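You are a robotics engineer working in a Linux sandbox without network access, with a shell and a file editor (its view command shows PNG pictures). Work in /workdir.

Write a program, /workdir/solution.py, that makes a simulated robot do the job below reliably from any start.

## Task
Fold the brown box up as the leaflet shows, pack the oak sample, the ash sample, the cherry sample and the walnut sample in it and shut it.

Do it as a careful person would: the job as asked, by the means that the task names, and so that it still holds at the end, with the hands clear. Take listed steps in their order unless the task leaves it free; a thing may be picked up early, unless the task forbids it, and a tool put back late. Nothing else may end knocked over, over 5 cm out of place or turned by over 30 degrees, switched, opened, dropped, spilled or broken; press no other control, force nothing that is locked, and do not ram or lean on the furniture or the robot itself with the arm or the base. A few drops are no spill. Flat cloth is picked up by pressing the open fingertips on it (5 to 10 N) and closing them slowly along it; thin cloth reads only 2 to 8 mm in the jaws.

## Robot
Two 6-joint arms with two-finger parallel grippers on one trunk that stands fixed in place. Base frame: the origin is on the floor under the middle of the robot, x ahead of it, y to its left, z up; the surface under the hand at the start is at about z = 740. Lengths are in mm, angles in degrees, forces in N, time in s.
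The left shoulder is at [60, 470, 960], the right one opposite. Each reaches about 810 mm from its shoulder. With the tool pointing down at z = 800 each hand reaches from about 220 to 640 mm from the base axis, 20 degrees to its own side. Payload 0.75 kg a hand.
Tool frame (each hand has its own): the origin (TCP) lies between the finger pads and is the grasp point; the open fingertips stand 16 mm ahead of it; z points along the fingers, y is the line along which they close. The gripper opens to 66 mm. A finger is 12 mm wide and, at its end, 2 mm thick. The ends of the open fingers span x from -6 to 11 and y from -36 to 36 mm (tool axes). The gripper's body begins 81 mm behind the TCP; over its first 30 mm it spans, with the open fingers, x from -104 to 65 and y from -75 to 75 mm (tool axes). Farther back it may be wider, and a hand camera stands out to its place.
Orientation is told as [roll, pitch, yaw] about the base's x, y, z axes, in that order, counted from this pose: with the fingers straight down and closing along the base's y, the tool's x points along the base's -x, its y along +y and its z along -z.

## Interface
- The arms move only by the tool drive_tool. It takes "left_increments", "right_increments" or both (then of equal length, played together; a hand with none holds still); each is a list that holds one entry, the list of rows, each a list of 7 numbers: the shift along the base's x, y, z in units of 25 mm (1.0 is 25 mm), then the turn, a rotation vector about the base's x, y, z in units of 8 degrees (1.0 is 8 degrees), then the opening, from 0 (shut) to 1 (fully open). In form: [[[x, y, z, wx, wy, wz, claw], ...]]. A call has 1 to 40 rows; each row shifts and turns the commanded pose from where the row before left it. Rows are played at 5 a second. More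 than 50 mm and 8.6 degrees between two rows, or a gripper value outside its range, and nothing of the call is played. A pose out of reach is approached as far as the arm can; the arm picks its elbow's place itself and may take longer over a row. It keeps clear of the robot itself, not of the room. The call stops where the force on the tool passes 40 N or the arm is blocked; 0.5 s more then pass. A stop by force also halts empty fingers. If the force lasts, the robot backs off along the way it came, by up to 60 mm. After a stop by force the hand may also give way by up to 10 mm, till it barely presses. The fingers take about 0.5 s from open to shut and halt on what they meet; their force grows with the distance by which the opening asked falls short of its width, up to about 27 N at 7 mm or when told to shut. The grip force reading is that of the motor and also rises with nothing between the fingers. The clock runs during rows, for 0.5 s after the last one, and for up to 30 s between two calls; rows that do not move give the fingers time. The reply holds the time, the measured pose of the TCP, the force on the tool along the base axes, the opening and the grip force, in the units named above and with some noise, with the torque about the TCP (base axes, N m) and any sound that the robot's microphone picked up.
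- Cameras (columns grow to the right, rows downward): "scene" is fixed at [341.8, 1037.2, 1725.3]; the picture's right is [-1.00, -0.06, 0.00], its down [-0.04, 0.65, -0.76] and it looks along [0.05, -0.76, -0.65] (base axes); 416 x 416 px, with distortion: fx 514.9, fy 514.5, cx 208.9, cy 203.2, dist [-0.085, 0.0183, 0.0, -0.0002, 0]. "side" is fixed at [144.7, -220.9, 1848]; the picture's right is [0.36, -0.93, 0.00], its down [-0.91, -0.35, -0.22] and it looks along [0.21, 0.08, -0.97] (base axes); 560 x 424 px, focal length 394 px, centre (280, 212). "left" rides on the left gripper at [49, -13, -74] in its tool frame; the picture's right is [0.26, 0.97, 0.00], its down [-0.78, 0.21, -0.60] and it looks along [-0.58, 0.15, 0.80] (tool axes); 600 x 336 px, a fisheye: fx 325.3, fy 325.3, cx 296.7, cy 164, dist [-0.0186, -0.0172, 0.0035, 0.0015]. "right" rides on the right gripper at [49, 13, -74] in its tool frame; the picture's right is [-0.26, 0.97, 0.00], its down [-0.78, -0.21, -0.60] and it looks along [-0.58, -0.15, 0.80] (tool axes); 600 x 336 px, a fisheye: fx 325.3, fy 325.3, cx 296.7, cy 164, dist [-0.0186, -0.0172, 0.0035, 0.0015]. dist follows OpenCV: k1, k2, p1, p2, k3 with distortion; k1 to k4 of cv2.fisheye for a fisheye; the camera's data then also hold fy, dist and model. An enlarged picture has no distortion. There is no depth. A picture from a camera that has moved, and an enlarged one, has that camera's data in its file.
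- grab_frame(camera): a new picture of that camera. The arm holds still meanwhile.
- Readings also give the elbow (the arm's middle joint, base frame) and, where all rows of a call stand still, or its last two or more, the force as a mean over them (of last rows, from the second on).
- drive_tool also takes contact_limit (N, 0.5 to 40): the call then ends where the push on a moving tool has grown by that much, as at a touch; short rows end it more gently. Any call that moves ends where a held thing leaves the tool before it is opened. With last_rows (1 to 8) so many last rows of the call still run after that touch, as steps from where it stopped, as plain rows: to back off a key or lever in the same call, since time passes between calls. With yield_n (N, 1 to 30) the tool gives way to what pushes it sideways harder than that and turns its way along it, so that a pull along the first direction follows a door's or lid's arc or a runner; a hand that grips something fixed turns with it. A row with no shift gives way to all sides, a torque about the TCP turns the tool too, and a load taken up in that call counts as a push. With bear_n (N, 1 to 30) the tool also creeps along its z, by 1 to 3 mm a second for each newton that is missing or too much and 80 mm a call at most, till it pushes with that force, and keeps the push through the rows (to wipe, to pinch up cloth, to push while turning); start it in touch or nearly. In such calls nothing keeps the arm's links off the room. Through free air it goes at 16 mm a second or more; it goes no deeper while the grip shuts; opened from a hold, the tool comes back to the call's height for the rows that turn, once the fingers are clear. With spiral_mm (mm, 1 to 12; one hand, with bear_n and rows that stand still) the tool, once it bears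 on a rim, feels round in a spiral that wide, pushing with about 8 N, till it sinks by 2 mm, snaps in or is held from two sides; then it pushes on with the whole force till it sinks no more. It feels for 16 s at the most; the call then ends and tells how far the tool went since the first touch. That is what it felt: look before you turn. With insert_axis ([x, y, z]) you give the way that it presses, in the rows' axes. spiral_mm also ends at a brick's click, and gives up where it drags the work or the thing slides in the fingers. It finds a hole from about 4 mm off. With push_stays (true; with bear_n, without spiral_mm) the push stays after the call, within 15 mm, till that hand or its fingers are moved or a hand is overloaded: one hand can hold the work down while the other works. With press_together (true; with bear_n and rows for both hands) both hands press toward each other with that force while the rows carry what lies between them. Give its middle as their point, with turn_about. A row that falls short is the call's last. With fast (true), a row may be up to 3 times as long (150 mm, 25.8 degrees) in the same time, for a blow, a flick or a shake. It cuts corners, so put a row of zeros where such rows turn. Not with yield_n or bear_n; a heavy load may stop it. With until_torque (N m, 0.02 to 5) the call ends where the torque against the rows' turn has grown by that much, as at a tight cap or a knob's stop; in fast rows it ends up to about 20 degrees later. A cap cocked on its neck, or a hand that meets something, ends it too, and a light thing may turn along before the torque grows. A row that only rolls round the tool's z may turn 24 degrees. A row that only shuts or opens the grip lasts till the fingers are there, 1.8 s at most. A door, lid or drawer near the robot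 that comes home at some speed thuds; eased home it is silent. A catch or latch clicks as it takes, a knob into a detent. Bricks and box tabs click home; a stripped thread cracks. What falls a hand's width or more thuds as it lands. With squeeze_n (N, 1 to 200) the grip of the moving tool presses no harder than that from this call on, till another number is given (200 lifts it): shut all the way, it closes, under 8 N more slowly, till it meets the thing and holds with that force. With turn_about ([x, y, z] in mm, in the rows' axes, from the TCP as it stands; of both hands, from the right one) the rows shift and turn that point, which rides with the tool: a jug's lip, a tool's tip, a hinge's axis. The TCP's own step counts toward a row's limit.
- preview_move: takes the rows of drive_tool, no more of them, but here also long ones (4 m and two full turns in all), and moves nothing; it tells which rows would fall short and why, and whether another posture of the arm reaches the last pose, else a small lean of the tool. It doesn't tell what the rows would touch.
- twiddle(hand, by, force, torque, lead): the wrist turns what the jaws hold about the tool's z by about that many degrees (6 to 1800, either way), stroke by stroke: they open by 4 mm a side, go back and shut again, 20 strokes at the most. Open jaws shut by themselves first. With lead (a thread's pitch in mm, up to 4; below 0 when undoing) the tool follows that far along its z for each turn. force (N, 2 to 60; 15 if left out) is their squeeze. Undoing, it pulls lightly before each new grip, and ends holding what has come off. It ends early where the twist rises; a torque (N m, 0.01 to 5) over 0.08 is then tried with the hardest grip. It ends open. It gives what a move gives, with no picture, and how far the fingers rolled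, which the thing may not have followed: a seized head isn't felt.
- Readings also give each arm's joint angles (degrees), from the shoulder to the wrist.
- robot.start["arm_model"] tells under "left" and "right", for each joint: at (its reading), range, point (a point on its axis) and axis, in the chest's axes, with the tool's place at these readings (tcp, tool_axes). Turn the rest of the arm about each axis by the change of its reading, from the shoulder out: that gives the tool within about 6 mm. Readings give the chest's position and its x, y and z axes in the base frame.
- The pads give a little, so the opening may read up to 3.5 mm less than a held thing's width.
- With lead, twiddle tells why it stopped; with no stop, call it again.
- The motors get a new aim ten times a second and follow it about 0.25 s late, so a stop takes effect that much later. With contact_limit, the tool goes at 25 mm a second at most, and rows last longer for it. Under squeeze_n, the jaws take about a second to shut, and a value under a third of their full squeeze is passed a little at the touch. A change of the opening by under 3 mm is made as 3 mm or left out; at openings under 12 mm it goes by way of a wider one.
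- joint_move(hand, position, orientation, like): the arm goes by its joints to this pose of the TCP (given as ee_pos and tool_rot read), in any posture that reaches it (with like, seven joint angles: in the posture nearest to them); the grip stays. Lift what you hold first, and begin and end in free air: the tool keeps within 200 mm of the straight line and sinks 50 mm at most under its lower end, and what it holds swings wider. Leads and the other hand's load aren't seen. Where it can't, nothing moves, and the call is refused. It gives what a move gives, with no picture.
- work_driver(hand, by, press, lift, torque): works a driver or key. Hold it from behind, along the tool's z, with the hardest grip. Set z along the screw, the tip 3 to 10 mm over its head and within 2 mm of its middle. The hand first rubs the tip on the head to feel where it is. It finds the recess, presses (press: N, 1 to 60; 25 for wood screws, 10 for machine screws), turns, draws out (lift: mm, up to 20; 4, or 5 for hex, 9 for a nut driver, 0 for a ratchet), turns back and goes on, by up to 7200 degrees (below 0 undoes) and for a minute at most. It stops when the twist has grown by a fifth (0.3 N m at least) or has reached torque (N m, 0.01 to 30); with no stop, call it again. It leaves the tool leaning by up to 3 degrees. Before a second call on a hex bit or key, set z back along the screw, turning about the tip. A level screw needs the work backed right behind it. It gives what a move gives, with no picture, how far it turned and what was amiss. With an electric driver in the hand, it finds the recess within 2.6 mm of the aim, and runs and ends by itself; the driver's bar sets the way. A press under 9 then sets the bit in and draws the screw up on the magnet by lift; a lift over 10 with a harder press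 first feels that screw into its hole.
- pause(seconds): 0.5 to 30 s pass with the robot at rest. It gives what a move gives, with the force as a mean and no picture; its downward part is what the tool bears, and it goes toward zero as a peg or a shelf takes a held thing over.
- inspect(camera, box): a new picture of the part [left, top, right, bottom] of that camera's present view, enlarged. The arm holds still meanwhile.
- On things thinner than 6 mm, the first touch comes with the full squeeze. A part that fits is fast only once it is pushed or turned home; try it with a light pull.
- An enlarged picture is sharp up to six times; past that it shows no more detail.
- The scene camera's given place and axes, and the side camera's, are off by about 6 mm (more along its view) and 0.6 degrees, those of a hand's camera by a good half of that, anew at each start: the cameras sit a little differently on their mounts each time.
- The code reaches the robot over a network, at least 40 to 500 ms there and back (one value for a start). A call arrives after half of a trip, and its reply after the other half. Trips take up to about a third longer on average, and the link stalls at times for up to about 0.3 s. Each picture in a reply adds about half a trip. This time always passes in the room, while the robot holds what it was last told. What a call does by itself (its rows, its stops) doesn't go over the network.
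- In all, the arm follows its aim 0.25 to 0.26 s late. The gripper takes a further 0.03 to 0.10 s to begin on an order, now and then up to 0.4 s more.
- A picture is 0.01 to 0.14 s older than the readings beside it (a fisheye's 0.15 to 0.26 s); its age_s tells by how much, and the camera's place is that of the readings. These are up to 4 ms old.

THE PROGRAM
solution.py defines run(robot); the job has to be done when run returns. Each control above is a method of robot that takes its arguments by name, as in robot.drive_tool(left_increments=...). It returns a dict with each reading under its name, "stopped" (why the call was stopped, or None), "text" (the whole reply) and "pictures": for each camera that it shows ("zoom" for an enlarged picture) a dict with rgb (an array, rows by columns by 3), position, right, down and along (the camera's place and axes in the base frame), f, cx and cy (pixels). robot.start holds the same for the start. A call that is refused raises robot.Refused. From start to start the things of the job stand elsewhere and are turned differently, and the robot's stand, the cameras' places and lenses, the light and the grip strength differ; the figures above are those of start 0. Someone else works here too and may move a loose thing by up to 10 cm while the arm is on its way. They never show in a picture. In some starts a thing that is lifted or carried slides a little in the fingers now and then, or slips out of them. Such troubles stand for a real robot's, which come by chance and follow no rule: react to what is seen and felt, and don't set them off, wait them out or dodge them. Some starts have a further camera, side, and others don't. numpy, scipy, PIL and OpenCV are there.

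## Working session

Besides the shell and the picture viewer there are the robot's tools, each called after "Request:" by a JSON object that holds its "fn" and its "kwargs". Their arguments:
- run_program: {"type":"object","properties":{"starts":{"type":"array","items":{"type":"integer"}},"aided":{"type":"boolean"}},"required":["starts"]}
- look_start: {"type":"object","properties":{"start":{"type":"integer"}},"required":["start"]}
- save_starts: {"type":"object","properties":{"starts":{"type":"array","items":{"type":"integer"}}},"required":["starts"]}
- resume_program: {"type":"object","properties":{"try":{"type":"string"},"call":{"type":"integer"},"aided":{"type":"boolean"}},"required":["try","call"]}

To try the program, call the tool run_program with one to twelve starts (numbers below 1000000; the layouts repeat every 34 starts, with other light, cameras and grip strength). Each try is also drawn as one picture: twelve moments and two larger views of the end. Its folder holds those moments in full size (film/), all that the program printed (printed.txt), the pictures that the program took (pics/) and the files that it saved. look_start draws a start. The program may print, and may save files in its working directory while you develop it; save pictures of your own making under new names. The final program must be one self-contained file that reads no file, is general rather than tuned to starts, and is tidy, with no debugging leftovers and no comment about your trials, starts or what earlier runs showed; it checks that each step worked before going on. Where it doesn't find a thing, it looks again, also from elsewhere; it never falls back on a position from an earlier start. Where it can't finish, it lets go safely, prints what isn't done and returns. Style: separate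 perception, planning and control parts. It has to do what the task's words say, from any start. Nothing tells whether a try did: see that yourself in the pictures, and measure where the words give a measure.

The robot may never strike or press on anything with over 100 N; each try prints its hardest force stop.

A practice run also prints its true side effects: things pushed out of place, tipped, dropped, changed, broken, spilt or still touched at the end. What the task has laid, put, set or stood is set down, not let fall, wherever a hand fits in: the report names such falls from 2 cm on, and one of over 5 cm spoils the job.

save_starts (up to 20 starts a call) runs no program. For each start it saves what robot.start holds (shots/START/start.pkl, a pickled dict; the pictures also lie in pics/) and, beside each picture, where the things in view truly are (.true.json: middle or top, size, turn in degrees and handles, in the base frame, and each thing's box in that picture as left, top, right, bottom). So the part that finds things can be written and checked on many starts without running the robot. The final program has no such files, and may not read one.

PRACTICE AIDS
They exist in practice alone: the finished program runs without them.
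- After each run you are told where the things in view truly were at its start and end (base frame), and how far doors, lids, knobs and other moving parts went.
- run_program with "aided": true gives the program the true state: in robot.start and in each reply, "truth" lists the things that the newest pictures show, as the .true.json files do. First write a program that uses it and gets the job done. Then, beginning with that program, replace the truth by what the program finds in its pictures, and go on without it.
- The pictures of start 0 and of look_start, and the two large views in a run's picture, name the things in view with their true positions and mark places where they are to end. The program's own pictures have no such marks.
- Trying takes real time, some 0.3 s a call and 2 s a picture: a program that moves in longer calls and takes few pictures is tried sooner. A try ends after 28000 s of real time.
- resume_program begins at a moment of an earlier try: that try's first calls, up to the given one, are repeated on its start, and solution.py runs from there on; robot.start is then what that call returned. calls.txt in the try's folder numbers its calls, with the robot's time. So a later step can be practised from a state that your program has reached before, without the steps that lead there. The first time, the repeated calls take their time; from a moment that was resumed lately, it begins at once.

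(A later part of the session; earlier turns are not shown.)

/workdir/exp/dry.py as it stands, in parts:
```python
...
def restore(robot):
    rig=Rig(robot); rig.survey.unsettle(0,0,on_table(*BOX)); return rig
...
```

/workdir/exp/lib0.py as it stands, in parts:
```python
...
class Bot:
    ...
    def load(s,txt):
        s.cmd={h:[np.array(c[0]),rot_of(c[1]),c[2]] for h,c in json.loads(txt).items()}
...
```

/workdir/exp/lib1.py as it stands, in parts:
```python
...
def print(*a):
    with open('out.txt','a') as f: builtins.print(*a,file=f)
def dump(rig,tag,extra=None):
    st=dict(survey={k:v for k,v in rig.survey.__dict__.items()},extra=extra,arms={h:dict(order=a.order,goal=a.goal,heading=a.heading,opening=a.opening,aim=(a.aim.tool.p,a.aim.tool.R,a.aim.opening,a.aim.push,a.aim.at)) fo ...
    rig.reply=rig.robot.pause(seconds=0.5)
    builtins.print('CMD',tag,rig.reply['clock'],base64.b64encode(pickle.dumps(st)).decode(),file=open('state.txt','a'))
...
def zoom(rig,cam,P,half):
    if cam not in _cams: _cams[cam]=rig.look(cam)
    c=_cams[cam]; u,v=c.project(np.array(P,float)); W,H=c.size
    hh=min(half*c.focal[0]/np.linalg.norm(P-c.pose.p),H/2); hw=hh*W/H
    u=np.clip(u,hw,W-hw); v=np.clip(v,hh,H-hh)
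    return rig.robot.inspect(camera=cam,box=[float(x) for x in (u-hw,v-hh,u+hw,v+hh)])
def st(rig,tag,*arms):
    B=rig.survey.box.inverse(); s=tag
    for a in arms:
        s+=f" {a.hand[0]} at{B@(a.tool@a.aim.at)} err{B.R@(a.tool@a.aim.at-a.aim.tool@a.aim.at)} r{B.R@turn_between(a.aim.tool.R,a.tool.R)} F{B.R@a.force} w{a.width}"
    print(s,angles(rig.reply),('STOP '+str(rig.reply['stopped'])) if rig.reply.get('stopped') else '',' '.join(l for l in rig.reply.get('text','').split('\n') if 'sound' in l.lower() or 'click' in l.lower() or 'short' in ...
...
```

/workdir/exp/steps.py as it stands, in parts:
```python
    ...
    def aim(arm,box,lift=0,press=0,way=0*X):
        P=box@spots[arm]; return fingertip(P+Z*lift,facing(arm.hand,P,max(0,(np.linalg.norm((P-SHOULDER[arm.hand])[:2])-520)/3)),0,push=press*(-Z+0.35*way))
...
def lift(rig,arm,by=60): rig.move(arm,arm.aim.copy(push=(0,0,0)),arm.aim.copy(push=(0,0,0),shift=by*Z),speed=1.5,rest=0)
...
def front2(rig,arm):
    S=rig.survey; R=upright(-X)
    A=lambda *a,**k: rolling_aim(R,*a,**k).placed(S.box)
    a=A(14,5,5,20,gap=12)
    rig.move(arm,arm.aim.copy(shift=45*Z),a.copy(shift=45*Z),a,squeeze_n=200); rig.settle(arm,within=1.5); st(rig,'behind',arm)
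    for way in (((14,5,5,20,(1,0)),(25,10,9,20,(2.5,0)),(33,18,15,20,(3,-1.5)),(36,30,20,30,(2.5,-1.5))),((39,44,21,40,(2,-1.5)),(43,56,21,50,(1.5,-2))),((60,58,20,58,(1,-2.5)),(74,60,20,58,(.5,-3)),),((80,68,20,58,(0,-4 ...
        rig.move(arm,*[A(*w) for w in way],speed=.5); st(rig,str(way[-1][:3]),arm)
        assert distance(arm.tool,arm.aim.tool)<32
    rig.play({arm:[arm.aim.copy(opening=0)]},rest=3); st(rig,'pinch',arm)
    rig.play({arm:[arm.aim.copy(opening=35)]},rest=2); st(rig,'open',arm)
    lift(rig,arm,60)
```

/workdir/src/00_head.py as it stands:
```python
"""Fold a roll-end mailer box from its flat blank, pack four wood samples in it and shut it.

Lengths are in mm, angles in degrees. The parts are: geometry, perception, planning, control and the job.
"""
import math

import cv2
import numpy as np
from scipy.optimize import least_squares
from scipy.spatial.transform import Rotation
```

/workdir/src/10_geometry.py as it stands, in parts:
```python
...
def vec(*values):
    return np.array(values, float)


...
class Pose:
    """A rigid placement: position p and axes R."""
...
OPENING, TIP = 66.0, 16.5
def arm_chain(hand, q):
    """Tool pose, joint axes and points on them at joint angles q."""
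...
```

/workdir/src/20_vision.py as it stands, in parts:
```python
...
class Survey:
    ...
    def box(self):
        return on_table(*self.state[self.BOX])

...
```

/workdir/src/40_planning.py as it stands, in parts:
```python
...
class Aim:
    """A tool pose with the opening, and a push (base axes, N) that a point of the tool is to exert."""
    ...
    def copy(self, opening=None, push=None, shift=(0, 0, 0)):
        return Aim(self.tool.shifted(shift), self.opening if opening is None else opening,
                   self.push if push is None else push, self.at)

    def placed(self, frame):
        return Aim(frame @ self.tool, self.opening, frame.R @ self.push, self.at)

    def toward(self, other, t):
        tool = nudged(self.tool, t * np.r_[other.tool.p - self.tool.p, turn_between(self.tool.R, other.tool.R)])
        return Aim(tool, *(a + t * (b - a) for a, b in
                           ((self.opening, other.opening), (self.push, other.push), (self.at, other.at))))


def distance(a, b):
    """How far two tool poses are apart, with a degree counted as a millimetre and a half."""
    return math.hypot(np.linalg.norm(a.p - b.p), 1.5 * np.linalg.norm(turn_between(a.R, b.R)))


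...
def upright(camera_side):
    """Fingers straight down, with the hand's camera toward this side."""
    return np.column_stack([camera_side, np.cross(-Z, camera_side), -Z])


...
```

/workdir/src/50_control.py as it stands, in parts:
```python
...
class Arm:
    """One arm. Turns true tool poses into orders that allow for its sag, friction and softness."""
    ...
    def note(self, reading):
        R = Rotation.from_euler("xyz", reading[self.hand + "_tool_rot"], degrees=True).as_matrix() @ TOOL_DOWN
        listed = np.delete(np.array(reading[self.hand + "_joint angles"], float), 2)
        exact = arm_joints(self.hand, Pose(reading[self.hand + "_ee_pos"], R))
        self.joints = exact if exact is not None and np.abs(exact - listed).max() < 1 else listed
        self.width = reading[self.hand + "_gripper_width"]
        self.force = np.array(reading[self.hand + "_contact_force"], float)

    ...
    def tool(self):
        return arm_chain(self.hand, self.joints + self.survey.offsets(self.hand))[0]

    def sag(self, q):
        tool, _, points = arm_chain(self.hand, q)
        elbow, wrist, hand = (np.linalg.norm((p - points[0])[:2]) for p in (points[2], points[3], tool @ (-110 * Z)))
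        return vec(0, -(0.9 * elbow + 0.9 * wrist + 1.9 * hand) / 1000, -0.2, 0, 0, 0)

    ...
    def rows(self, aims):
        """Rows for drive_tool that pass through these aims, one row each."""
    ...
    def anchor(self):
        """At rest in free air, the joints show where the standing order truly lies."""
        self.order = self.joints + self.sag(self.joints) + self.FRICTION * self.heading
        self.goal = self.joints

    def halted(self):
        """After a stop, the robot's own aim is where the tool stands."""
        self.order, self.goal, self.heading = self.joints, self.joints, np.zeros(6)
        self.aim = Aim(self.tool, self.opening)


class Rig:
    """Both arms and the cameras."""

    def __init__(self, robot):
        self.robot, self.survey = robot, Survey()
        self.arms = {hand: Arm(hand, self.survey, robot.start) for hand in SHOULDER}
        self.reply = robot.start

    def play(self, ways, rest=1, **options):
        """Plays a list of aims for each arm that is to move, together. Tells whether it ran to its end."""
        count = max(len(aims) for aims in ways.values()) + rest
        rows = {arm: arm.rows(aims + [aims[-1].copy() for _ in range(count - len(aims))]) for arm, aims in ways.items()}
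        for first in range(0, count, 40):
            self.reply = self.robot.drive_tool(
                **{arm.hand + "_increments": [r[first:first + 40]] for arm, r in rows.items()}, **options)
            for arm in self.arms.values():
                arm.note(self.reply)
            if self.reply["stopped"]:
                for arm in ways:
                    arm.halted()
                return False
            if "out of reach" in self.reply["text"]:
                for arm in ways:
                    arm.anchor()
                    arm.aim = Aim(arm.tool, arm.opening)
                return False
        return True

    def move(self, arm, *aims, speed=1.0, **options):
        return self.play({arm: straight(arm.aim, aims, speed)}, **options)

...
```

```bash
cd /workdir; cat src/20_vision.py; cat exp/mk.py; cat show.sh last.sh; cat exp/e15.py; ./show.sh 'zzzz' | cut -c1-220
```

```text
# ======================================================================================
# Perception
# ======================================================================================

class View:
    """A picture with its camera: pose has the picture's right, down and viewing direction as axes."""

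    def __init__(self, picture, name, joints=None):
        self.name, self.joints = name, joints
        self.rgb = np.asarray(picture["rgb"])
        axes = np.column_stack([picture["right"], picture["down"], picture["along"]]).astype(float)
        u, _, vt = np.linalg.svd(axes)
        self.pose = Pose(picture["position"], u @ vt)
        self.focal = vec(picture["f"], picture.get("fy", picture["f"]))
        self.centre = vec(picture["cx"], picture["cy"])
        self.dist = picture.get("dist")
        self.fisheye = picture.get("model") == "fisheye"
        self.size = vec(self.rgb.shape[1], self.rgb.shape[0])
        self.colour = cv2.GaussianBlur(self.rgb.astype(np.float32), (0, 0), 0.7)

    def project(self, points, pose=None):
        """Pixels of base-frame points; points outside the lens's field come out far off the picture."""
        pose = pose or self.pose
        c = (np.asarray(points, float) - pose.p) @ pose.R
        if self.fisheye:
            r = np.maximum(np.hypot(c[..., 0], c[..., 1]), 1e-9)
            t = np.arctan2(r, c[..., 2])
            valid = t < 1.3
            bent = t * (1 + sum(k * t ** (2 * i + 2) for i, k in enumerate(self.dist)))
            n = c[..., :2] * (bent / r)[..., None]
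        else:
            n = c[..., :2] / np.maximum(c[..., 2:], 1e-6)
            r2 = np.minimum((n * n).sum(-1), 4.0)
            valid = (c[..., 2] > 1) & (r2 < 1.2)
            if self.dist is not None:
                k1, k2, p1, p2, k3 = self.dist
                x, y = n[..., 0], n[..., 1]
                g = 1 + r2 * (k1 + r2 * (k2 + r2 * k3))
                n = np.stack([x * g + 2 * p1 * x * y + p2 * (r2 + 2 * x * x),
                              y * g + p1 * (r2 + 2 * y * y) + 2 * p2 * x * y], -1)
        return np.where(valid[..., None], n * self.focal + self.centre, -1e4)

    def contains(self, pixels, margin=1.0):
        return ((pixels >= margin) & (pixels <= self.size - margin)).all(-1)

    def sample(self, pixels):
        """Colours at pixels (rows x columns x 2); black outside the picture."""
        p = (pixels - 0.5).astype(np.float32)
        return cv2.remap(self.colour, p[..., 0], p[..., 1], cv2.INTER_LINEAR, borderMode=cv2.BORDER_CONSTANT)


def blueness(colour):
    """About 0.4 on the blue table, 0 on grey or black things and -0.25 on card, in light and shade alike."""
    return (colour[..., 2] - colour[..., 0]) / (colour[..., 2] + colour[..., 0] + 25.0)


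def table_like(colour):
    return (blueness(colour) > 0.13) & (colour[..., 2] > 40)


def card_like(colour):
    return (blueness(colour) < -0.07) & (colour[..., 0] > 50)


def table_grid(step, low=(100, -760), high=(900, 760), z=TABLE_Z):
    xs, ys = np.meshgrid(np.arange(low[0], high[0], step), np.arange(low[1], high[1], step), indexing="ij")
    return np.stack([xs, ys, np.full(xs.shape, float(z))], -1)


def find_blank(views, step=5.0):
    """Rough pose of the flat blank: its shape is matched to a top view made of all pictures."""
    grid = table_grid(step, (-300, -1000), (1100, 1000), TABLE_Z + CARD)
    card = np.zeros(grid.shape[:2], np.float32)
    table = np.zeros_like(card)
    for view in views:
        colour = view.sample(view.project(grid))
        card += card_like(colour)
        table += table_like(colour)
    card, table = card / len(views), table / len(views)
    half = int(400 / step)
    best = (-np.inf, None)
    for yaw in range(0, 360, 3):
        shape = np.zeros((2 * half + 1, 2 * half + 1), np.uint8)
        for _, _, _, outline in PANELS.values():
            points = np.array(outline) @ turn(Z, yaw)[:2, :2].T / step + half
            cv2.fillPoly(shape, [np.round(points[:, ::-1] * 16).astype(np.int32)], 1, shift=4)
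        rim = (cv2.dilate(shape, np.ones((9, 9))) - shape).astype(np.float32)
        score = cv2.matchTemplate(card - table, shape.astype(np.float32) - rim, cv2.TM_CCORR)
        _, top, _, (column, row) = cv2.minMaxLoc(score)
        if top > best[0]:
            best = (top, on_table(*grid[row + half, column + half, :2], yaw), top / shape.sum())
    return best[1], best[2]


def _rim(outline, spacing=4.0):
    """Points round a panel on both its faces, and the way that its edge runs at each."""
    points, runs = [], []
    for a, b in zip(outline, np.roll(outline, -1, 0)):
        count = max(1, int(np.linalg.norm(b - a) / spacing))
        points += [a + (b - a) * i / count for i in range(count)]
        runs += [unit(b - a) * (i > 0) for i in range(count)]
    points, runs = np.array(points), np.column_stack([runs, np.zeros(len(runs))])
    return np.array([np.column_stack([points, np.full(len(points), z)]) for z in (0, CARD)]), np.array([runs, runs])


RIMS = {name: _rim(np.array(panel[3], float)) for name, panel in PANELS.items()}


def silhouette(view, camera, angles, scale=1, panels=PANELS):
    """Mask of the box in a picture; the camera's pose is given in the box's frame."""
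    mask = np.zeros((view.size[::-1] * scale).astype(int), np.uint8)
    poses = panel_poses(angles)
    for name in panels:
        pixels = view.project(poses[name] @ RIMS[name][0], camera)
        pixels = pixels[:, (pixels[..., 0] > -1e3).all(0)]
        if pixels.shape[1] > 2:
            pixels = np.round((np.clip(pixels, -3e3, 3e3) * scale - 0.5) * 8).astype(np.int32)
            for face in (pixels[0], pixels[1], (pixels[0] + pixels[1]) // 2):
                cv2.fillPoly(mask, [np.ascontiguousarray(face)], 1, shift=3)
    return mask


def edge_offsets(view, pixels, normals, reach):
    """How far along its normal each pixel is from a step from card to table, and where there is a clear one."""
    steps = np.arange(-reach - 4, reach + 4.01, 0.5)
    colour = view.sample(pixels[:, None] + steps[None, :, None] * normals[:, None])
    contrast = colour[..., 2] - colour[..., 0]
    inner, outer = slice(0, -12), slice(12, None)
    fits = card_like(colour)[:, inner] & table_like(colour)[:, outer]
    rise = np.where(fits, contrast[:, 8:-4] - contrast[:, 4:-8], -1.0)
    rise = rise * np.exp(-0.5 * (steps[6:-6] / (1.2 * reach)) ** 2)
    index = rise.argmax(1)
    rows = np.arange(len(pixels))
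    window = contrast[rows[:, None], index[:, None] + np.arange(13)]
    slope = np.maximum(np.diff(window, axis=1), 0) ** 2 + 1e-6
    offset = steps[index] + 0.25 + 0.5 * (slope @ np.arange(12)) / slope.sum(1)
    return offset, (rise[rows, index] > 4) & view.contains(pixels + offset[:, None] * normals, 4)


def outline_points(view, camera, angles, panels):
    """Points of these panels that lie on the box's outline in a picture, with pixels and outward normals."""
    poses = panel_poses(angles)
    points = np.vstack([(poses[name] @ RIMS[name][0]).reshape(-1, 3) for name in panels])
    runs = np.vstack([RIMS[name][1].reshape(-1, 3) @ poses[name].R.T for name in panels])
    pixels = view.project(points, camera)
    along = view.project(points + runs, camera) - pixels
    length = np.linalg.norm(along, axis=1)
    keep = view.contains(pixels, 8) & (length > 0.05) & (length < 20)
    points, pixels = points[keep], pixels[keep]
    across = along[keep][:, ::-1] * vec(1, -1) / length[keep, None]
    mask = silhouette(view, camera, angles, 3)

    def covered(distance):
        columns, rows = ((pixels + distance * across) * 3).astype(int).T
        return mask[rows, columns] > 0

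    ahead = ~covered(0.6) & ~covered(4) & covered(-4)
    behind = ~covered(-0.6) & ~covered(-4) & covered(4)
    across[behind] *= -1
    return points[ahead | behind], pixels[ahead | behind], across[ahead | behind]


def softened(residuals, scale):
    """Residuals whose squares add up to a loss that grows only slowly for outliers."""
    return np.sign(residuals) * np.sqrt(np.log1p((residuals / scale) ** 2))



class Survey:
    """A Kalman filter over the joints' reading errors, the cameras' mounting errors and the box's place."""

    SLOTS = {"left": slice(0, 12), "right": slice(12, 24), "scene": slice(24, 30), "side": slice(30, 36)}
    BOX = slice(36, 39)
    PICTURE_NOISE = np.diag(vec(0.6, 0.6, 0.6, 0.12, 0.12, 0.12) ** 2)

    def __init__(self):
        arm = [0.8, 0.8, 0.8, 2.0, 2.0, 2.0] + [2.5] * 3 + [0.35] * 3
        fixed = [7.0] * 3 + [0.7] * 3
        self.state = np.zeros(39)
        self.spread = np.diag(np.square(arm * 2 + fixed * 2 + [0.0] * 3))
        self.angles = {}

    @property
    def box(self):
        return on_table(*self.state[self.BOX])

    def offsets(self, hand):
        return self.state[self.SLOTS[hand]][:6]

    def unsettle(self, mm, degrees, box=None):
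        """The box may have moved by about so much, from where it was or from a new guess."""
        if box is not None:
            self.state[self.BOX] = (*box.p[:2], box.yaw)
        self.spread[self.BOX, self.BOX] += np.diag(vec(mm, mm, degrees) ** 2)

    def camera(self, view, state=None):
        """Where the camera truly was."""
        errors = (self.state if state is None else state)[self.SLOTS[view.name]]
        if view.joints is None:
            return nudged(view.pose, errors)
        mount = arm_chain(view.name, view.joints)[0].inverse() @ view.pose
        return arm_chain(view.name, view.joints + errors[:6])[0] @ nudged(mount, errors[6:])

    def camera_in_box(self, view, state=None):
        state = self.state if state is None else state
        return on_table(*state[self.BOX]).inverse() @ self.camera(view, state)

    def absorb(self, view, panels=PANELS):
        """Fits the outline of these panels to a picture and learns from it. Tells whether it fitted."""
        guess = self.camera_in_box(view)
        moved = [self.camera_in_box(view, self.state + 0.01 * e) for e in np.eye(len(self.state))]
        slope = np.array([np.r_[m.p - guess.p, turn_between(guess.R, m.R)] for m in moved]).T / 0.01
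        expected = slope @ self.spread @ slope.T + self.PICTURE_NOISE
        root = np.linalg.cholesky(expected)
        x = np.zeros(6)
        for reach in (36, 24, 16, 10, 6, 4, 3):
            points, pixels, normals = outline_points(view, nudged(guess, root @ x), self.angles, panels)
            if len(points) < 25:
                return False
            offset, clear = edge_offsets(view, pixels, normals, reach)
            if clear.sum() < 25:
                return False
            points, normals, found = points[clear], normals[clear], (pixels + offset[:, None] * normals)[clear]

            def misfit(x):
                gaps = ((view.project(points, nudged(guess, root @ x)) - found) * normals).sum(1)
                return np.r_[0.5 * softened(gaps, max(0.7, reach / 5)), x]

            fit = least_squares(misfit, x, max_nfev=20)
            x = fit.x
        self.quality = (clear.sum(), len(clear), np.median(np.abs(fit.fun[:-6])) * 1.4, np.linalg.norm(x))
        if np.median(np.abs(fit.fun[:-6])) > 0.4 or np.linalg.norm(x) > 7:
            return False
        gain = self.spread @ slope.T @ np.linalg.inv(expected)
        self.state = self.state + gain @ root @ x
        self.spread = self.spread - gain @ (expected - root @ np.linalg.inv(fit.jac.T @ fit.jac) @ root.T) @ gain.T
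        return True
import sys,glob,re
state=None
if len(sys.argv)>2:
    d=glob.glob(f'/workdir/runs/{int(sys.argv[2]):03d}_*'+(f'start{sys.argv[4]}' if len(sys.argv)>4 else ''))[0]
    L=[l for l in open(d+'/state.txt') if l.split()[1]==sys.argv[3]][-1].split()
    t=float(L[2]); state=L[3]
    calls=[l.split() for l in open(d+'/calls.txt')]
    c=min((c for c in calls if c[0].isdigit()),key=lambda c:abs(float(c[1])-t+0.1))
    print('resume',d.split('/')[-1],c,t)
open('/workdir/solution.py','w').write(''.join(open(f).read() for f in sorted(glob.glob('/workdir/src/*.py')))+f'STATE={state!r}\n'+open('/workdir/exp/lib1.py').read()+''.join(open(f'/workdir/exp/{n}.py').read() for n in sys.argv[1].split('+')))
d=$(/workdir/last.sh); date +%H:%M; cut -c1-230 $d/out.txt | sed 's/, 74[12]\]/]/; s/\/0  $//; s/ r\[[^]]*\]//; s/  */ /g; s/\[ /[/g' | grep -v "${1:-^slid\|^squeeze\|^back\|^see}"
d=$(ls -d /workdir/runs/* | tail -1); echo $d
def run(robot):
    rig=restore(robot); S=rig.survey; L,R=rig.arms['left'],rig.arms['right']
    S.angles={'side+':54,'side-':22}
    lift(rig,R); lift(rig,L)
    f=Fold('wing+',vec(82,245,0),X,42.2,161,upright(-Y))
    rig.travel({L:f.nip(0,60,lift=80).placed(S.box)}); st(rig,'go')
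    hold(rig,R,vec(0,150,0),-Y,45)
    nip(rig,L,f,24)
    sweep(rig,L,f,140,start=12)
    sweep(rig,L,f,160,start=75)
    sweep(rig,L,f,178,start=85)
    lift(rig,L)
    f=Fold('flap',vec(0,314.6,0),Y,41.6,155,upright(-X))
    nip(rig,L,f,24)
    sweep(rig,L,f,140,start=12)
    sweep(rig,L,f,178,start=75)
    lift(rig,L)
    zoom(rig,'scene',S.box@vec(0,200,0),200)
12:56
see right True [43. 76. 0.1 1.4] [392.8 -58.6 2.8]
slid Q3.9 r at[-3. -136.3 1.9] err[-3. -0.8 -1.1] F[-0.9 -10.8 6.1] w61.0 rfe=80 lfe=88 ls=80 rs=80 box[398, -58] 3
squeeze Q8.4 r at[-3.7 -137.4 0.9] err[-3.7 -0.9 -2.1] F[2.3 -6.6 25.9] w58.6 rfe=80 lfe=88 ls=80 rs=80 box[398, -58] 3
rolled Q7.7 r at[-4.1 -135.7 -0. ] err[-4.1 0.8 -3. ] F[-2. -9.3 25.1] w56.2 iw=17 wt=21 lfe=88 rfe=80 ls=80 rs=80 box[398, -58] 3
back Q0.1 r at[0.7 -138.1 5.5] err[0.7 -1.6 0.5] F[2.4 2.7 -3.5] w65.7 iw=2 wt=5 rfe=80 lfe=88 ls=80 rs=80 box[398, -58] 3
under r at[-1. -192.7 0.4] err[-1. -1.7 0.4] F[-3.1 -6.4 7.2] w65.8 iw=2 wt=5 rfe=80 lfe=88 ls=80 rs=80 box[398, -58] 3
scooped r at[-2.2 -157.5 68.6] err[-2.2 0.5 -0.1] F[0.2 -1.6 -5.1] w66.0 iw=11 wt=15 fw=35 lfe=88 rfe=80 ls=80 rs=80 box[398, -58] 3
set iw=5 wt=8 fw=14 rfe=80 ls=80 rs=80 lfe=88 box[398, -58] 3
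behind r at[-0.3 -208.3 23.4] err[-0.3 -0.4 0.1] F[0.6 -0.5 2.3] w19.6 iw=5 wt=8 fw=14 ls=80 rs=80 rfe=80 lfe=88 box[398, -58] 3
(36, 30, 20) r at[-2.2 -147. 70.7] err[-2.2 0.9 0.5] F[-3.6 -6.1 4.5] w30.4 iw=18 wt=30 fw=37 rfe=80 lfe=88 ls=80 rs=80 box[398, -58] 3
(43, 56, 21) r at[-2.5 -115.6 69.4] err[-2.5 -1.2 -1.5] F[-5.2 -5.2 3. ] w49.9 iw=20 wt=60 fw=40 lfe=88 rfe=80 ls=80 rs=80 box[398, -58] 3
(74, 60, 20) r at[-2.6 -77. 68.1] err[-2.6 -2.6 -1.8] F[-4.4 -5.9 3.6] w58.2 iw=18 wt=66 fw=69 lfe=88 rfe=84 ls=80 rs=78 box[398, -58] 3
(80, 68, 20) r at[-2.7 -65.6 63.6] err[-2.7 -0.2 1.1] F[-4.6 -3.8 6.9] w58.3 wt=67 iw=18 fw=78 lfe=94 rfe=98 ls=80 rs=79 box[398, -58] 3
(81, 80, 20) r at[-2.6 -58.7 57. ] err[-2.6 3.1 2.9] F[-4.2 0.1 11.8] w58.9 wt=67 iw=22 fw=85 lfe=104 rfe=108 ls=83 rs=82 box[398, -58] 3
(82, 75, 35) r at[-2.7 -61.3 44.7] err[-2.7 -0.7 -3.9] F[-1.8 1.9 6.8] w58.8 wt=88 iw=24 fw=81 lfe=98 rfe=98 ls=92 rs=92 box[398, -58] 3
(84, 70, 55) r at[-2.6 -61.9 41.4] err[-2.6 -0. 1.3] F[-1.8 3.3 17.3] w58.6 wt=82 iw=35 fw=82 lfe=96 rfe=96 ls=92 rs=92 box[398, -58] 3
(86, 72, 68) r at[-2.6 -63.5 37.3] err[-2.6 1.9 5.3] F[-2.2 4.2 16.6] w58.6 wt=69 iw=58 fw=83 lfe=95 rfe=95 ls=92 rs=92 box[398, -58] 3
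(86, 72, 68) r at[-3.8 -65.5 28. ] err[-3.8 -0.1 -4. ] F[-2.4 -2.3 4.5] w29.1 wt=72 iw=71 fw=88 lfe=90 rfe=90 ls=88 rs=88 box[398, -58] 3
(88, 80, 78) r at[-2.6 -73. 23.7] err[-2.6 -0.8 -0.6] F[0.3 1.6 5.4] w21.4 wt=79 iw=79 fw=88 lfe=90 rfe=90 ls=88 rs=88 box[398, -58] 3
(90, 88, 90) r at[-2.1 -81.5 22.7] err[-2.1 0.6 2.9] F[-0.8 1.4 12.4] w14.2 wt=76 iw=92 fw=89 lfe=90 rfe=90 ls=88 rs=88 box[398, -58] 3
pinch r at[-2.1 -81.9 22.7] err[-2.1 0.2 2.9] F[-3.5 -1.9 10.3] w11.8 wt=70 iw=103 fw=90 lfe=91 rfe=91 ls=88 rs=88 box[398, -58] 3
open r at[-1.8 -82.4 19.6] err[-1.8 -0.4 -0.3] F[1.4 1.4 3.9] w35.5 iw=88 fw=88 wt=67 lfe=89 rfe=89 ls=88 rs=88 box[398, -58] 3
```

```bash
cd /workdir
python3 - <<'E'
s=open('exp/steps.py').read()
i=s.index("((88,80,78,None,(0,-4)),),")
s=s[:i]+"""((88,80,78,None,(0,-4)),)):
        rig.move(arm,*[A(*w) for w in way],speed=.5); st(rig,str(way[-1][:3]),arm)
        assert distance(arm.tool,arm.aim.tool)<32
def front3(rig,arm):
    S=rig.survey; R=upright(-X)
    P=lambda z,w,down=0: Aim(Pose(vec(0,-93.1+w/2,z+TIP),R),w,-down*Z).placed(S.box)
    rig.move(arm,P(13,24,3),speed=.5); st(rig,'low',arm)
    rig.play({arm:[arm.aim.toward(P(13,10,0),t).copy(opening=24-14*t) for t in (.25,.5,.75,1)]+[P(13,10,0).copy(opening=0)]},rest=3); st(rig,'pinch',arm)
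    rig.move(arm,P(11,10,15).copy(opening=0),rest=2); st(rig,'down15',arm)
    rig.move(arm,P(11,10,26).copy(opening=0),rest=2); st(rig,'down26',arm)
    rig.move(arm,P(11,10,0).copy(opening=0),rest=0)
    rig.play({arm:[arm.aim.copy(opening=35)]},rest=2); st(rig,'open',arm)
    lift(rig,arm,60)
"""
open('exp/steps.py','w').write(s)
E
cat > exp/e17.py <<'E'
def run(robot):
    rig=restore(robot); S=rig.survey; L,R=rig.arms['left'],rig.arms['right']
    front2(rig,R); dump(rig,'front2')
    front3(rig,R); zoom(rig,'side',S.box@vec(0,-80,0),170); dump(rig,'front3')
E
python3 exp/mk.py steps+e17 39 front1
```

```text
resume 039_start0 ['86', '229.2', 's', 'pause'] 229.2
```

Request:
{"fn": "resume_program", "kwargs": {"try": "039_start0", "call": 86, "aided": true}}

```text
start 0: the program ran to its end; ended at 267 s after 23 calls; force stops 0; side effects: sample box is still touched; picture: runs/040_start0/film.png
truly, at the start (base frame, mm): brown box middle [342.0, -49.0, 741.0], turned 9.0 degrees; oak sample middle [439.0, 334.0, 750.0], turned 92.0 degrees; brown box inside top [342.0, -47.0, 743.0], turned 9.0 degrees; ash sample middle [270.0, -350.0, 750.0], turned 50.0 degrees; cherry sample middle [660.0, 392.0, 750.0], turned 11.0 degrees; walnut sample middle [548.0, -415.0, 750.0], turned -151.0 degrees; brown box right lid wing middle [407.0, 195.0, 741.0], turned to 0.0 degrees (shut 90.0, open 0.0); brown box right back ear middle [435.0, 83.0, 741.0], turned to 0.0 degrees (shut 90.0, open 0.0); brown box lid middle [308.0, 177.0, 741.0], turned to 0.0 degrees (shut 90.0, open 0.0); brown box back wall middle [325.0, 66.0, 741.0], turned to -0.0 degrees (shut 90.0, open 0.0); brown box inner wall middle [369.0, -220.0, 741.0], turned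 to 0.0 degrees (shut 90.0, open 0.0); brown box wall top middle [365.0, -192.0, 741.0], turned to -0.0 degrees (shut 90.0, open 0.0); brown box front wall middle [360.0, -164.0, 741.0], turned to -0.0 degrees (shut 90.0, open 0.0); brown box right front ear middle [471.0, -148.0, 741.0], turned to -0.0 degrees (shut 90.0, open 0.0); brown box lid flap middle [291.0, 282.0, 741.0], turned to 0.0 degrees (shut 90.0, open 0.0); brown box right side middle [453.0, -32.0, 741.0], turned to 0.0 degrees (shut 90.0, open 0.0)
truly, at the end (base frame, mm): brown box middle [399.0, -62.0, 742.0], turned 4.0 degrees; oak sample middle [455.0, 339.0, 750.0], turned 114.0 degrees; brown box inside top [399.0, -61.0, 743.0], turned 4.0 degrees; ash sample middle [270.0, -350.0, 750.0], turned 50.0 degrees; cherry sample middle [660.0, 392.0, 750.0], turned 11.0 degrees; walnut sample middle [548.0, -415.0, 750.0], turned -151.0 degrees; brown box back wall middle [392.0, 54.0, 742.0], turned to -0.0 degrees (shut 90.0, open 0.0); brown box inner wall middle [406.0, -163.0, 799.0], turned to 56.4 degrees (shut 90.0, open 0.0); brown box wall top middle [408.0, -185.0, 784.0], turned to 45.0 degrees (shut 90.0, open 0.0); brown box front wall middle [407.0, -170.0, 761.0], turned to 50.7 degrees (shut 90.0, open 0.0); brown box right front ear middle [468.0, -151.0, 771.0], turned to 80.5 degrees (shut 90.0, open 0.0); brown box left front ear middle [344.0, -156.0, 771.0], turned to 87.6 degrees (shut 90.0, open 0.0); brown box left back ear middle [301.0, 48.0, 766.0], turned to -0.7 degrees (shut 90.0, open 0.0); brown box right back ear middle [483.0, 60.0, 766.0], turned to -0.9 degrees (shut 90.0, open 0.0); brown box left side middle [309.0, -68.0, 766.0], turned to 80.1 degrees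 (shut 90.0, open 0.0); brown box right side middle [490.0, -56.0, 766.0], turned to 79.7 degrees (shut 90.0, open 0.0)
truly, parts that move: brown box right lid wing turns from 90 (shut) to 0 (open) degrees: 0 at the start, 0 to 0 on the way, 0 at the end; brown box right back ear turns from 90 (shut) to 0 (open) degrees: 0 at the start, -0.9 to 0 on the way, -0.9 at the end; brown box lid turns from 90 (shut) to 0 (open) degrees: 0 at the start, -0.4 to 0 on the way, -0.4 at the end; brown box back wall turns from 90 (shut) to 0 (open) degrees: -0 at the start, -0 to 0.5 on the way, -0 at the end; brown box inner wall turns from 90 (shut) to 0 (open) degrees: 0 at the start, 0 to 99.2 on the way, 56.4 at the end; brown box wall top turns from 90 (shut) to 0 (open) degrees: -0 at the start, -0 to 86.9 on the way, 45 at the end; brown box front wall turns from 90 (shut) to 0 (open) degrees: -0 at the start, -0.2 to 89.8 on the way, 50.7 at the end; brown box right front ear turns from 90 (shut) to 0 (open) degrees: -0 at the start, -0 to 107.7 on the way, 80.5 at the end
```

```bash
cd /workdir; ./show.sh | tail -9
```

```text
(86, 72, 68) r at[-2.2 -61.7 42.4] err[-2.2 3.7 10.4] F[-3.5 1.2 24.4] w58.0 wt=78 iw=38 fw=82 lfe=98 rfe=100 ls=92 rs=92 box[398, -58] 3
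(86, 72, 68) r at[-2.2 -65.7 37.9] err[-2.2 -0.3 6. ] F[-5.4 -6. 15.6] w32.2 wt=53 iw=75 fw=86 lfe=89 rfe=98 rs=92 ls=86 box[398, -58] 3
STOPPED stopped in row 3 (right hand): the held thing left the tool; the commanded pose is now the measured one []
(88, 80, 78) r at[-1.6 -83.9 24. ] err[0. 0. 0.] F[-0.8 -0.2 0.9] w20.8 wt=80 iw=78 fw=88 lfe=90 rfe=90 ls=88 rs=88 box[398, -58] 3/0 STOP stopped in row 3 (right hand): the held thing left the tool; the comman
low r at[1.7 -80.5 23.1] err[1.7 0.6 10.1] F[-5.2 -6. 6.2] w25.1 iw=73 wt=78 fw=90 rfe=92 lfe=92 ls=88 rs=88 box[399, -57] 4
pinch r at[4.2 -84.6 24.4] err[4.2 3.5 11.4] F[4.4 3.4 -1.2] w13.3 wt=75 iw=95 fw=89 rfe=90 lfe=90 ls=88 rs=88 box[400, -56] 4/1 
down15 r at[3.5 -85.4 22.5] err[3.5 2.7 11.5] F[0.7 0.3 19.2] w12.8 wt=74 iw=98 fw=89 rfe=90 lfe=90 ls=88 rs=88 box[400, -56] 4
down26 r at[3.5 -85.4 22.2] err[3.5 2.7 11.2] F[3.3 1.8 31.4] w12.6 wt=74 iw=98 fw=89 rfe=90 lfe=90 ls=88 rs=88 box[400, -56] 4
open r at[3.8 -85.7 22.9] err[3.8 2.4 11.9] F[-0.7 0. 1.9] w35.5 wt=66 iw=86 fw=88 rfe=89 lfe=89 ls=88 rs=88 box[400, -57] 4
```

```bash
cd /workdir; cat > exp/t.py <<'E'
import sys,glob,pickle
exec(''.join(open(f).read() for f in sorted(glob.glob('/workdir/src/*.py'))))
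np.set_printoptions(precision=2, suppress=True, linewidth=200)
f=open(glob.glob(f'runs/{int(sys.argv[1]):03d}*')[0]+'/log.pkl','rb')
for i in range(500):
    try: a,r=pickle.load(f)
    except EOFError: break
    for h in a:
        if not a[h]['moved']: continue
        d=a[h]; q=d['joints']; tool,axes,pts=arm_chain(h,q)
        F=np.array(r[h+'_contact_force']); M=np.array(r[h+'_moment'])
        tau=np.cross(axes,(tool.p-pts)/1000)@F+axes@M
        arm=Arm.__new__(Arm); arm.hand=h
        est=q+arm.sag(q)-Arm.GIVE*tau
        print(i,h[0],'order-q-sag',d['order']-q-arm.sag(q),'est-order',est-d['order'],arm_chain(h,est)[0].p-arm_chain(h,d['order'])[0].p,r['stopped'])
E
timeout 60 python3 exp/t.py 40; python3 - <<'E'
import pickle,glob
f=open('/workdir/runs/040_start0/log.pkl','rb')
for i in range(50):
    try: a,r=pickle.load(f)
    except EOFError: break
    if r['stopped']: print(r['text'][:1500])
E
```

```text
0 r order-q-sag [ 0.18  0.57  0.35  0.32 -0.15 -0.13] est-order [ 0.38 -0.46 -0.4  -0.27  0.08 -0.14] [2.54 3.59 4.67] None
1 r order-q-sag [ 1.09  0.82 -0.37  0.16 -0.59  0.34] est-order [ 0.35 -0.61 -0.17  0.06 -0.31 -0.32] [1.09 4.25 5.55] None
2 r order-q-sag [ 0.81  0.73 -0.33  0.15 -0.54  0.24] est-order [ 0.09 -0.5  -0.2   0.07 -0.36  0.42] [2.17 3.04 5.  ] None
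3 r order-q-sag [ 0.48  0.93 -0.32 -0.14 -0.4   0.61] est-order [ 0.01 -0.82 -0.15  0.22 -0.33 -0.2 ] [2.3  3.2  7.53] None
4 r order-q-sag [ 0.05  1.35 -0.14 -0.26 -0.17  0.44] est-order [-0.63 -0.78  0.01  0.18 -0.43  0.18] [ 5.55 -1.14  6.53] None
5 r order-q-sag [-0.65  1.93  0.18 -0.9   0.1   0.5 ] est-order [-0.82 -0.63  0.33  0.59 -0.32  0.05] [ 3.91 -3.31  3.71] None
6 r order-q-sag [-0.86  1.55  0.38 -0.57  0.15  0.34] est-order [-0.39 -0.51  0.08  0.29 -0.24 -0.13] [ 2.81 -0.59  3.81] None
7 r order-q-sag [-1.35  2.44  1.17 -0.72 -0.37  0.24] est-order [-0.37  0.06  0.13  0.29  0.45 -0.04] [-0.46 -3.42 -1.07] None
8 r order-q-sag [-1.79  2.74  1.31 -1.13 -0.75  0.37] est-order [-0.37  0.48  0.36  0.61  0.71  0.62] [-3.83 -5.35 -5.4 ] None
9 r order-q-sag [ 0.22  2.02  0.17 -0.39 -1.21  0.48] est-order [ 0.17 -0.3   0.08  0.42  0.18  0.03] [-2.01  1.57  2.1 ] None
10 r order-q-sag [0.   1.52 0.2  0.   0.   0.  ] est-order [-0.21 -1.43 -0.21 -0.07 -0.07 -0.18] [ 5.53  2.76 12.9 ] stopped in row 3 (right hand): the held thing left the tool; the commanded pose is now the measured one
11 r order-q-sag [ 0.23  2.44 -0.44  0.08 -0.25  0.07] est-order [ 0.35 -2.01 -0.01 -0.01 -0.75 -0.07] [ 4.08  8.39 17.45] None
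12 r order-q-sag [-0.19  0.52  0.78 -0.09 -0.45 -0.21] est-order [ 0.36 -0.4  -0.23  0.04  1.16  0.29] [-3.09  1.25  4.01] None
13 r order-q-sag [-0.11  3.94  1.26 -0.27  0.24 -0.1 ] est-order [ 0.29 -1.29  0.26  0.21 -0.01 -0.09] [-0.1   4.01  9.41] None
14 r order-q-sag [-0.11  5.41  2.06 -0.25  0.36 -0.1 ] est-order [ 0.57 -0.95  0.7   0.28  0.32  0.09] [-5.42  1.94  4.9 ] None
15 r order-q-sag [-0.12  1.95  0.14 -0.19  0.02 -0.07] est-order [ 0.15 -1.56 -0.07  0.11 -0.18  0.08] [ 3.14  5.21 13.47] None
16 r order-q-sag [-0.11  1.94  0.15 -0.12  0.09 -0.01] est-order [-0.21 -1.73 -0.08  0.06 -0.17  0.1 ] [ 5.71  3.33 14.91] None
17 r order-q-sag [-0.13  0.24  0.28 -0.11 -0.31  0.06] est-order [-0.19 -0.66 -0.48  0.04  0.37 -0.18] [3.06 0.85 7.88] None
clock: 253.1
left_ee_pos: [401.5, 27.3, 763.6]
left_tool_rot: [-1.0, -43.1, -82.4]
left_contact_force: [-1.5, 3.0, 3.8]
left_moment: [0.04, -0.06, 0.04]
left_gripper_width: 52.0
left_gripper_force: 0.1
left_joint angles: [43.2, 43.8, 0.0, 94.9, 78.3, 27.1, -108.0]
left_elbow: [243.0, 297.9, 1134.9]
right_ee_pos: [399.2, -134.4, 781.5]
right_tool_rot: [1.2, -2.6, 2.8]
right_contact_force: [-0.8, -0.2, 0.9]
right_moment: [0.05, 0.01, -0.03]
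right_gripper_width: 20.8
right_gripper_force: 2.1
right_joint angles: [45.0, 37.3, 0.0, 90.0, -1.0, 50.1, 42.8]
right_elbow: [221.9, -307.9, 1163.1]
right joints allow a turn about the tool's z of: [130.0, -210.0]
chest position: [-0.1, 0.0, 959.8]
chest axes: [[1.0, 0.0, 0.0002], [0.0, 1.0, -0.0001], [-0.0002, 0.0001, 1.0]]
stopped in row 3 (right hand): the held thing left the tool; the commanded pose is now the measured one
```

```bash
cd /workdir; ./show.sh | head -9
```

```text
13:01
behind r at[-1.2 -208.2 22.5] err[-1.2 -0.3 -0.8] F[-0.8 -1.5 1.4] w19.6 iw=5 wt=8 fw=14 ls=80 rs=80 rfe=80 lfe=88 box[398, -58] 3
(36, 30, 20) r at[-2.3 -147. 70.5] err[-2.3 0.9 0.3] F[-4.5 -6.3 4.1] w30.3 iw=18 wt=29 fw=37 rfe=80 lfe=88 ls=80 rs=80 box[398, -58] 3
(43, 56, 21) r at[-2.2 -115.4 69.4] err[-2.2 -1. -1.5] F[-4.9 -6. 3.9] w49.6 iw=20 wt=60 fw=40 lfe=88 rfe=80 ls=80 rs=80 box[398, -58] 3
(74, 60, 20) r at[-2.7 -76.3 67.9] err[-2.7 -1.8 -2. ] F[-4.1 -4.8 2.5] w58.0 iw=18 wt=66 fw=69 lfe=88 rfe=84 ls=80 rs=78 box[398, -58] 3
(80, 68, 20) r at[-2.6 -64.8 62.9] err[-2.6 0.7 0.4] F[-4.7 -3.1 5.6] w58.2 wt=67 iw=18 fw=79 lfe=95 rfe=99 ls=80 rs=79 box[398, -58] 3
(81, 80, 20) r at[-2.7 -58.8 57.1] err[-2.7 3. 3. ] F[-3.8 -0.4 10.2] w58.6 wt=67 iw=22 fw=85 lfe=103 rfe=108 ls=83 rs=82 box[398, -58] 3
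(82, 75, 35) r at[-2.5 -61.8 45.2] err[-2.5 -1.2 -3.3] F[-2.7 0.3 8. ] w58.6 wt=87 iw=24 fw=81 lfe=98 rfe=100 ls=92 rs=92 box[398, -58] 3
(84, 70, 55) r at[-2.5 -61.9 44.2] err[-2.5 -0. 4.2] F[-3.2 1. 18.5] w58.3 wt=84 iw=28 fw=81 lfe=98 rfe=100 ls=92 rs=92 box[398, -58] 3
```

```bash
cd /workdir; python3 - <<'E'
s=open('src/50_control.py').read()
i=s.index('    def halted(self):'); j=s.index('class Rig:')
s=s[:i]+'''    def halted(self):
        """After a stop, the arm is told to stay where it stands, and pushes no more."""
        self.heading = np.zeros(6)
        self.anchor()


'''+s[j:]
i=s.index('    def play(self'); j=s.index('    def move(self')
s=s[:i]+'''    def play(self, ways, rest=1, carrying=False, **options):
        """Plays a list of aims for each arm that is to move, together. Tells whether it ran to its end."""
        count = max(len(aims) for aims in ways.values()) + rest
        ways = {arm: aims + [aims[-1].copy() for _ in range(count - len(aims))] for arm, aims in ways.items()}
        done = 0
        while done < count:
            standing = {arm: arm.aim for arm in self.arms.values() if arm not in ways}
            self.drive({arm: arm.rows(aims[done:done + 40]) for arm, aims in ways.items()}, **options)
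            stop = self.reply["stopped"]
            if not stop and "out of reach" not in self.reply["text"]:
                done += 40
                continue
            for arm in self.arms.values() if stop else ways:
                arm.halted()
            for arm in ways:
                arm.aim = Aim(arm.tool, arm.opening)
            pressing_on = {arm: arm.rows([aim, aim.copy()]) for arm, aim in standing.items() if stop and aim.push.any()}
            if pressing_on:
                self.drive(pressing_on)
            row = re.search(r"row (\\d+)", stop or "")
            if carrying or not row or "left the tool" not in stop:
                return False
            done += max(1, int(row.group(1)) - 1)
        return True

    def drive(self, rows, **options):
        self.reply = self.robot.drive_tool(**{arm.hand + "_increments": [r] for arm, r in rows.items()}, **options)
        for arm in self.arms.values():
            arm.note(self.reply)

'''+s[j:]
open('src/50_control.py','w').write(s)
s=open('src/00_head.py').read().replace('import math\n','import math\nimport re\n'); open('src/00_head.py','w').write(s)
E
python3 exp/mk.py steps+e17 39 front1
```

```text
resume 039_start0 ['86', '229.2', 's', 'pause'] 229.2
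```

Request:
{"fn": "resume_program", "kwargs": {"try": "039_start0", "call": 86, "aided": true}}

```text
start 0: the program ran to its end; ended at 268 s after 23 calls; force stops 0; side effects: sample box is still touched; picture: runs/041_start0/film.png
truly, at the start (base frame, mm): brown box middle [342.0, -49.0, 741.0], turned 9.0 degrees; oak sample middle [439.0, 334.0, 750.0], turned 92.0 degrees; brown box inside top [342.0, -47.0, 743.0], turned 9.0 degrees; ash sample middle [270.0, -350.0, 750.0], turned 50.0 degrees; cherry sample middle [660.0, 392.0, 750.0], turned 11.0 degrees; walnut sample middle [548.0, -415.0, 750.0], turned -151.0 degrees; brown box right lid wing middle [407.0, 195.0, 741.0], turned to 0.0 degrees (shut 90.0, open 0.0); brown box right back ear middle [435.0, 83.0, 741.0], turned to 0.0 degrees (shut 90.0, open 0.0); brown box lid middle [308.0, 177.0, 741.0], turned to 0.0 degrees (shut 90.0, open 0.0); brown box back wall middle [325.0, 66.0, 741.0], turned to -0.0 degrees (shut 90.0, open 0.0); brown box inner wall middle [369.0, -220.0, 741.0], turned to 0.0 degrees (shut 90.0, open 0.0); brown box wall top middle [365.0, -192.0, 741.0], turned to -0.0 degrees (shut 90.0, open 0.0); brown box front wall middle [360.0, -164.0, 741.0], turned to -0.0 degrees (shut 90.0, open 0.0); brown box right front ear middle [471.0, -148.0, 741.0], turned to -0.0 degrees (shut 90.0, open 0.0); brown box lid flap middle [291.0, 282.0, 741.0], turned to 0.0 degrees (shut 90.0, open 0.0); brown box right side middle [453.0, -32.0, 741.0], turned to 0.0 degrees (shut 90.0, open 0.0)
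truly, at the end (base frame, mm): brown box middle [398.0, -58.0, 741.0], turned 3.0 degrees; oak sample middle [455.0, 339.0, 750.0], turned 114.0 degrees; brown box inside top [398.0, -56.0, 743.0], turned 3.0 degrees; ash sample middle [270.0, -350.0, 750.0], turned 50.0 degrees; cherry sample middle [660.0, 392.0, 750.0], turned 11.0 degrees; walnut sample middle [548.0, -415.0, 750.0], turned -151.0 degrees; brown box wall top middle [403.0, -146.0, 793.0], turned to 73.8 degrees (shut 90.0, open 0.0); brown box back wall middle [391.0, 59.0, 742.0], turned to 0.4 degrees (shut 90.0, open 0.0); brown box inner wall middle [403.0, -142.0, 769.0], turned to 105.0 degrees (shut 90.0, open 0.0); brown box front wall middle [403.0, -149.0, 767.0], turned to 89.7 degrees (shut 90.0, open 0.0); brown box right front ear middle [461.0, -143.0, 767.0], turned to 89.6 degrees (shut 90.0, open 0.0); brown box left front ear middle [345.0, -149.0, 767.0], turned to 89.6 degrees (shut 90.0, open 0.0); brown box left back ear middle [304.0, 53.0, 766.0], turned to -0.7 degrees (shut 90.0, open 0.0); brown box right back ear middle [479.0, 63.0, 766.0], turned to -0.9 degrees (shut 90.0, open 0.0); brown box left side middle [311.0, -63.0, 767.0], turned to 88.5 degrees (shut 90.0, open 0.0); brown box right side middle [485.0, -53.0, 767.0], turned to 88.5 degrees (shut 90.0, open 0.0)
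truly, parts that move: brown box right lid wing turns from 90 (shut) to 0 (open) degrees: 0 at the start, 0 to 0 on the way, 0 at the end; brown box right back ear turns from 90 (shut) to 0 (open) degrees: 0 at the start, -0.9 to 0 on the way, -0.9 at the end; brown box lid turns from 90 (shut) to 0 (open) degrees: 0 at the start, 0 to 0 on the way, 0 at the end; brown box back wall turns from 90 (shut) to 0 (open) degrees: -0 at the start, -0 to 0.4 on the way, 0.4 at the end; brown box inner wall turns from 90 (shut) to 0 (open) degrees: 0 at the start, 0 to 110.2 on the way, 105 at the end; brown box wall top turns from 90 (shut) to 0 (open) degrees: -0 at the start, -0 to 87.7 on the way, 73.8 at the end; brown box front wall turns from 90 (shut) to 0 (open) degrees: -0 at the start, -0 to 90 on the way, 89.7 at the end; brown box right front ear turns from 90 (shut) to 0 (open) degrees: -0 at the start, -0 to 109 on the way, 89.6 at the end
```

```bash
cd /workdir; ./show.sh | tail -11
```

```text
(81, 80, 20) r at[-2.7 -58.3 56.8] err[-2.7 3.5 2.7] F[-3.2 0.3 10.4] w58.9 wt=68 iw=22 fw=85 lfe=105 rfe=109 ls=83 rs=82 box[398, -58] 3
(82, 75, 35) r at[-2.6 -61.5 45. ] err[-2.6 -0.9 -3.6] F[-1.9 1.2 7.3] w58.8 wt=88 iw=23 fw=81 lfe=98 rfe=97 ls=92 rs=92 box[398, -58] 3
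(84, 70, 55) r at[-2.6 -62.1 41.1] err[-2.6 -0.2 1.1] F[-0.8 2.8 14.9] w58.8 wt=79 iw=39 fw=82 lfe=96 rfe=89 ls=92 rs=90 box[398, -58] 3
(86, 72, 68) r at[-2.4 -63.6 37. ] err[-2.4 1.8 5. ] F[-1. 3.4 16.4] w58.8 wt=68 iw=58 fw=83 lfe=95 rfe=89 ls=92 rs=89 box[398, -58] 3
(86, 72, 68) r at[-4.9 -66.4 28.5] err[-4.9 -1. -3.5] F[-2.8 -2.8 3.7] w27.3 wt=72 iw=73 fw=88 lfe=89 rfe=89 ls=88 rs=88 box[398, -58] 3
(88, 80, 78) r at[-3. -73. 23.5] err[-3. -0.8 -0.8] F[-0.1 1.5 4.7] w21.8 wt=77 iw=80 fw=88 lfe=90 rfe=90 ls=88 rs=88 box[398, -58] 3
low r at[-3.2 -82.6 12.1] err[-3.2 -1.5 -0.9] F[-4.5 -3.8 5.2] w22.8 iw=84 fw=88 wt=78 lfe=90 rfe=90 ls=88 rs=88 box[398, -58] 3
pinch r at[-2.7 -88.9 12.6] err[-2.7 -0.8 -0.4] F[3.7 4.4 -3.7] w8.5 iw=110 fw=90 wt=70 lfe=90 rfe=90 ls=88 rs=88 box[398, -58] 3
down15 r at[-2.6 -88.6 11.8] err[-2.6 -0.5 0.8] F[-1.1 0.3 19.7] w8.5 iw=109 fw=90 wt=71 lfe=90 rfe=90 ls=88 rs=88 box[398, -58] 3
down26 r at[-3. -88.6 8.4] err[-3. -0.5 -2.6] F[1. 2.5 26. ] w8.2 fw=90 iw=106 wt=74 lfe=90 rfe=90 ls=88 rs=88 box[398, -58] 3
open r at[-3. -90.7 9.1] err[-3. -2.6 -1.9] F[-1.6 -1. -0.1] w35.2 fw=90 iw=105 wt=74 lfe=90 rfe=90 ls=88 rs=88 box[398, -58] 3
```

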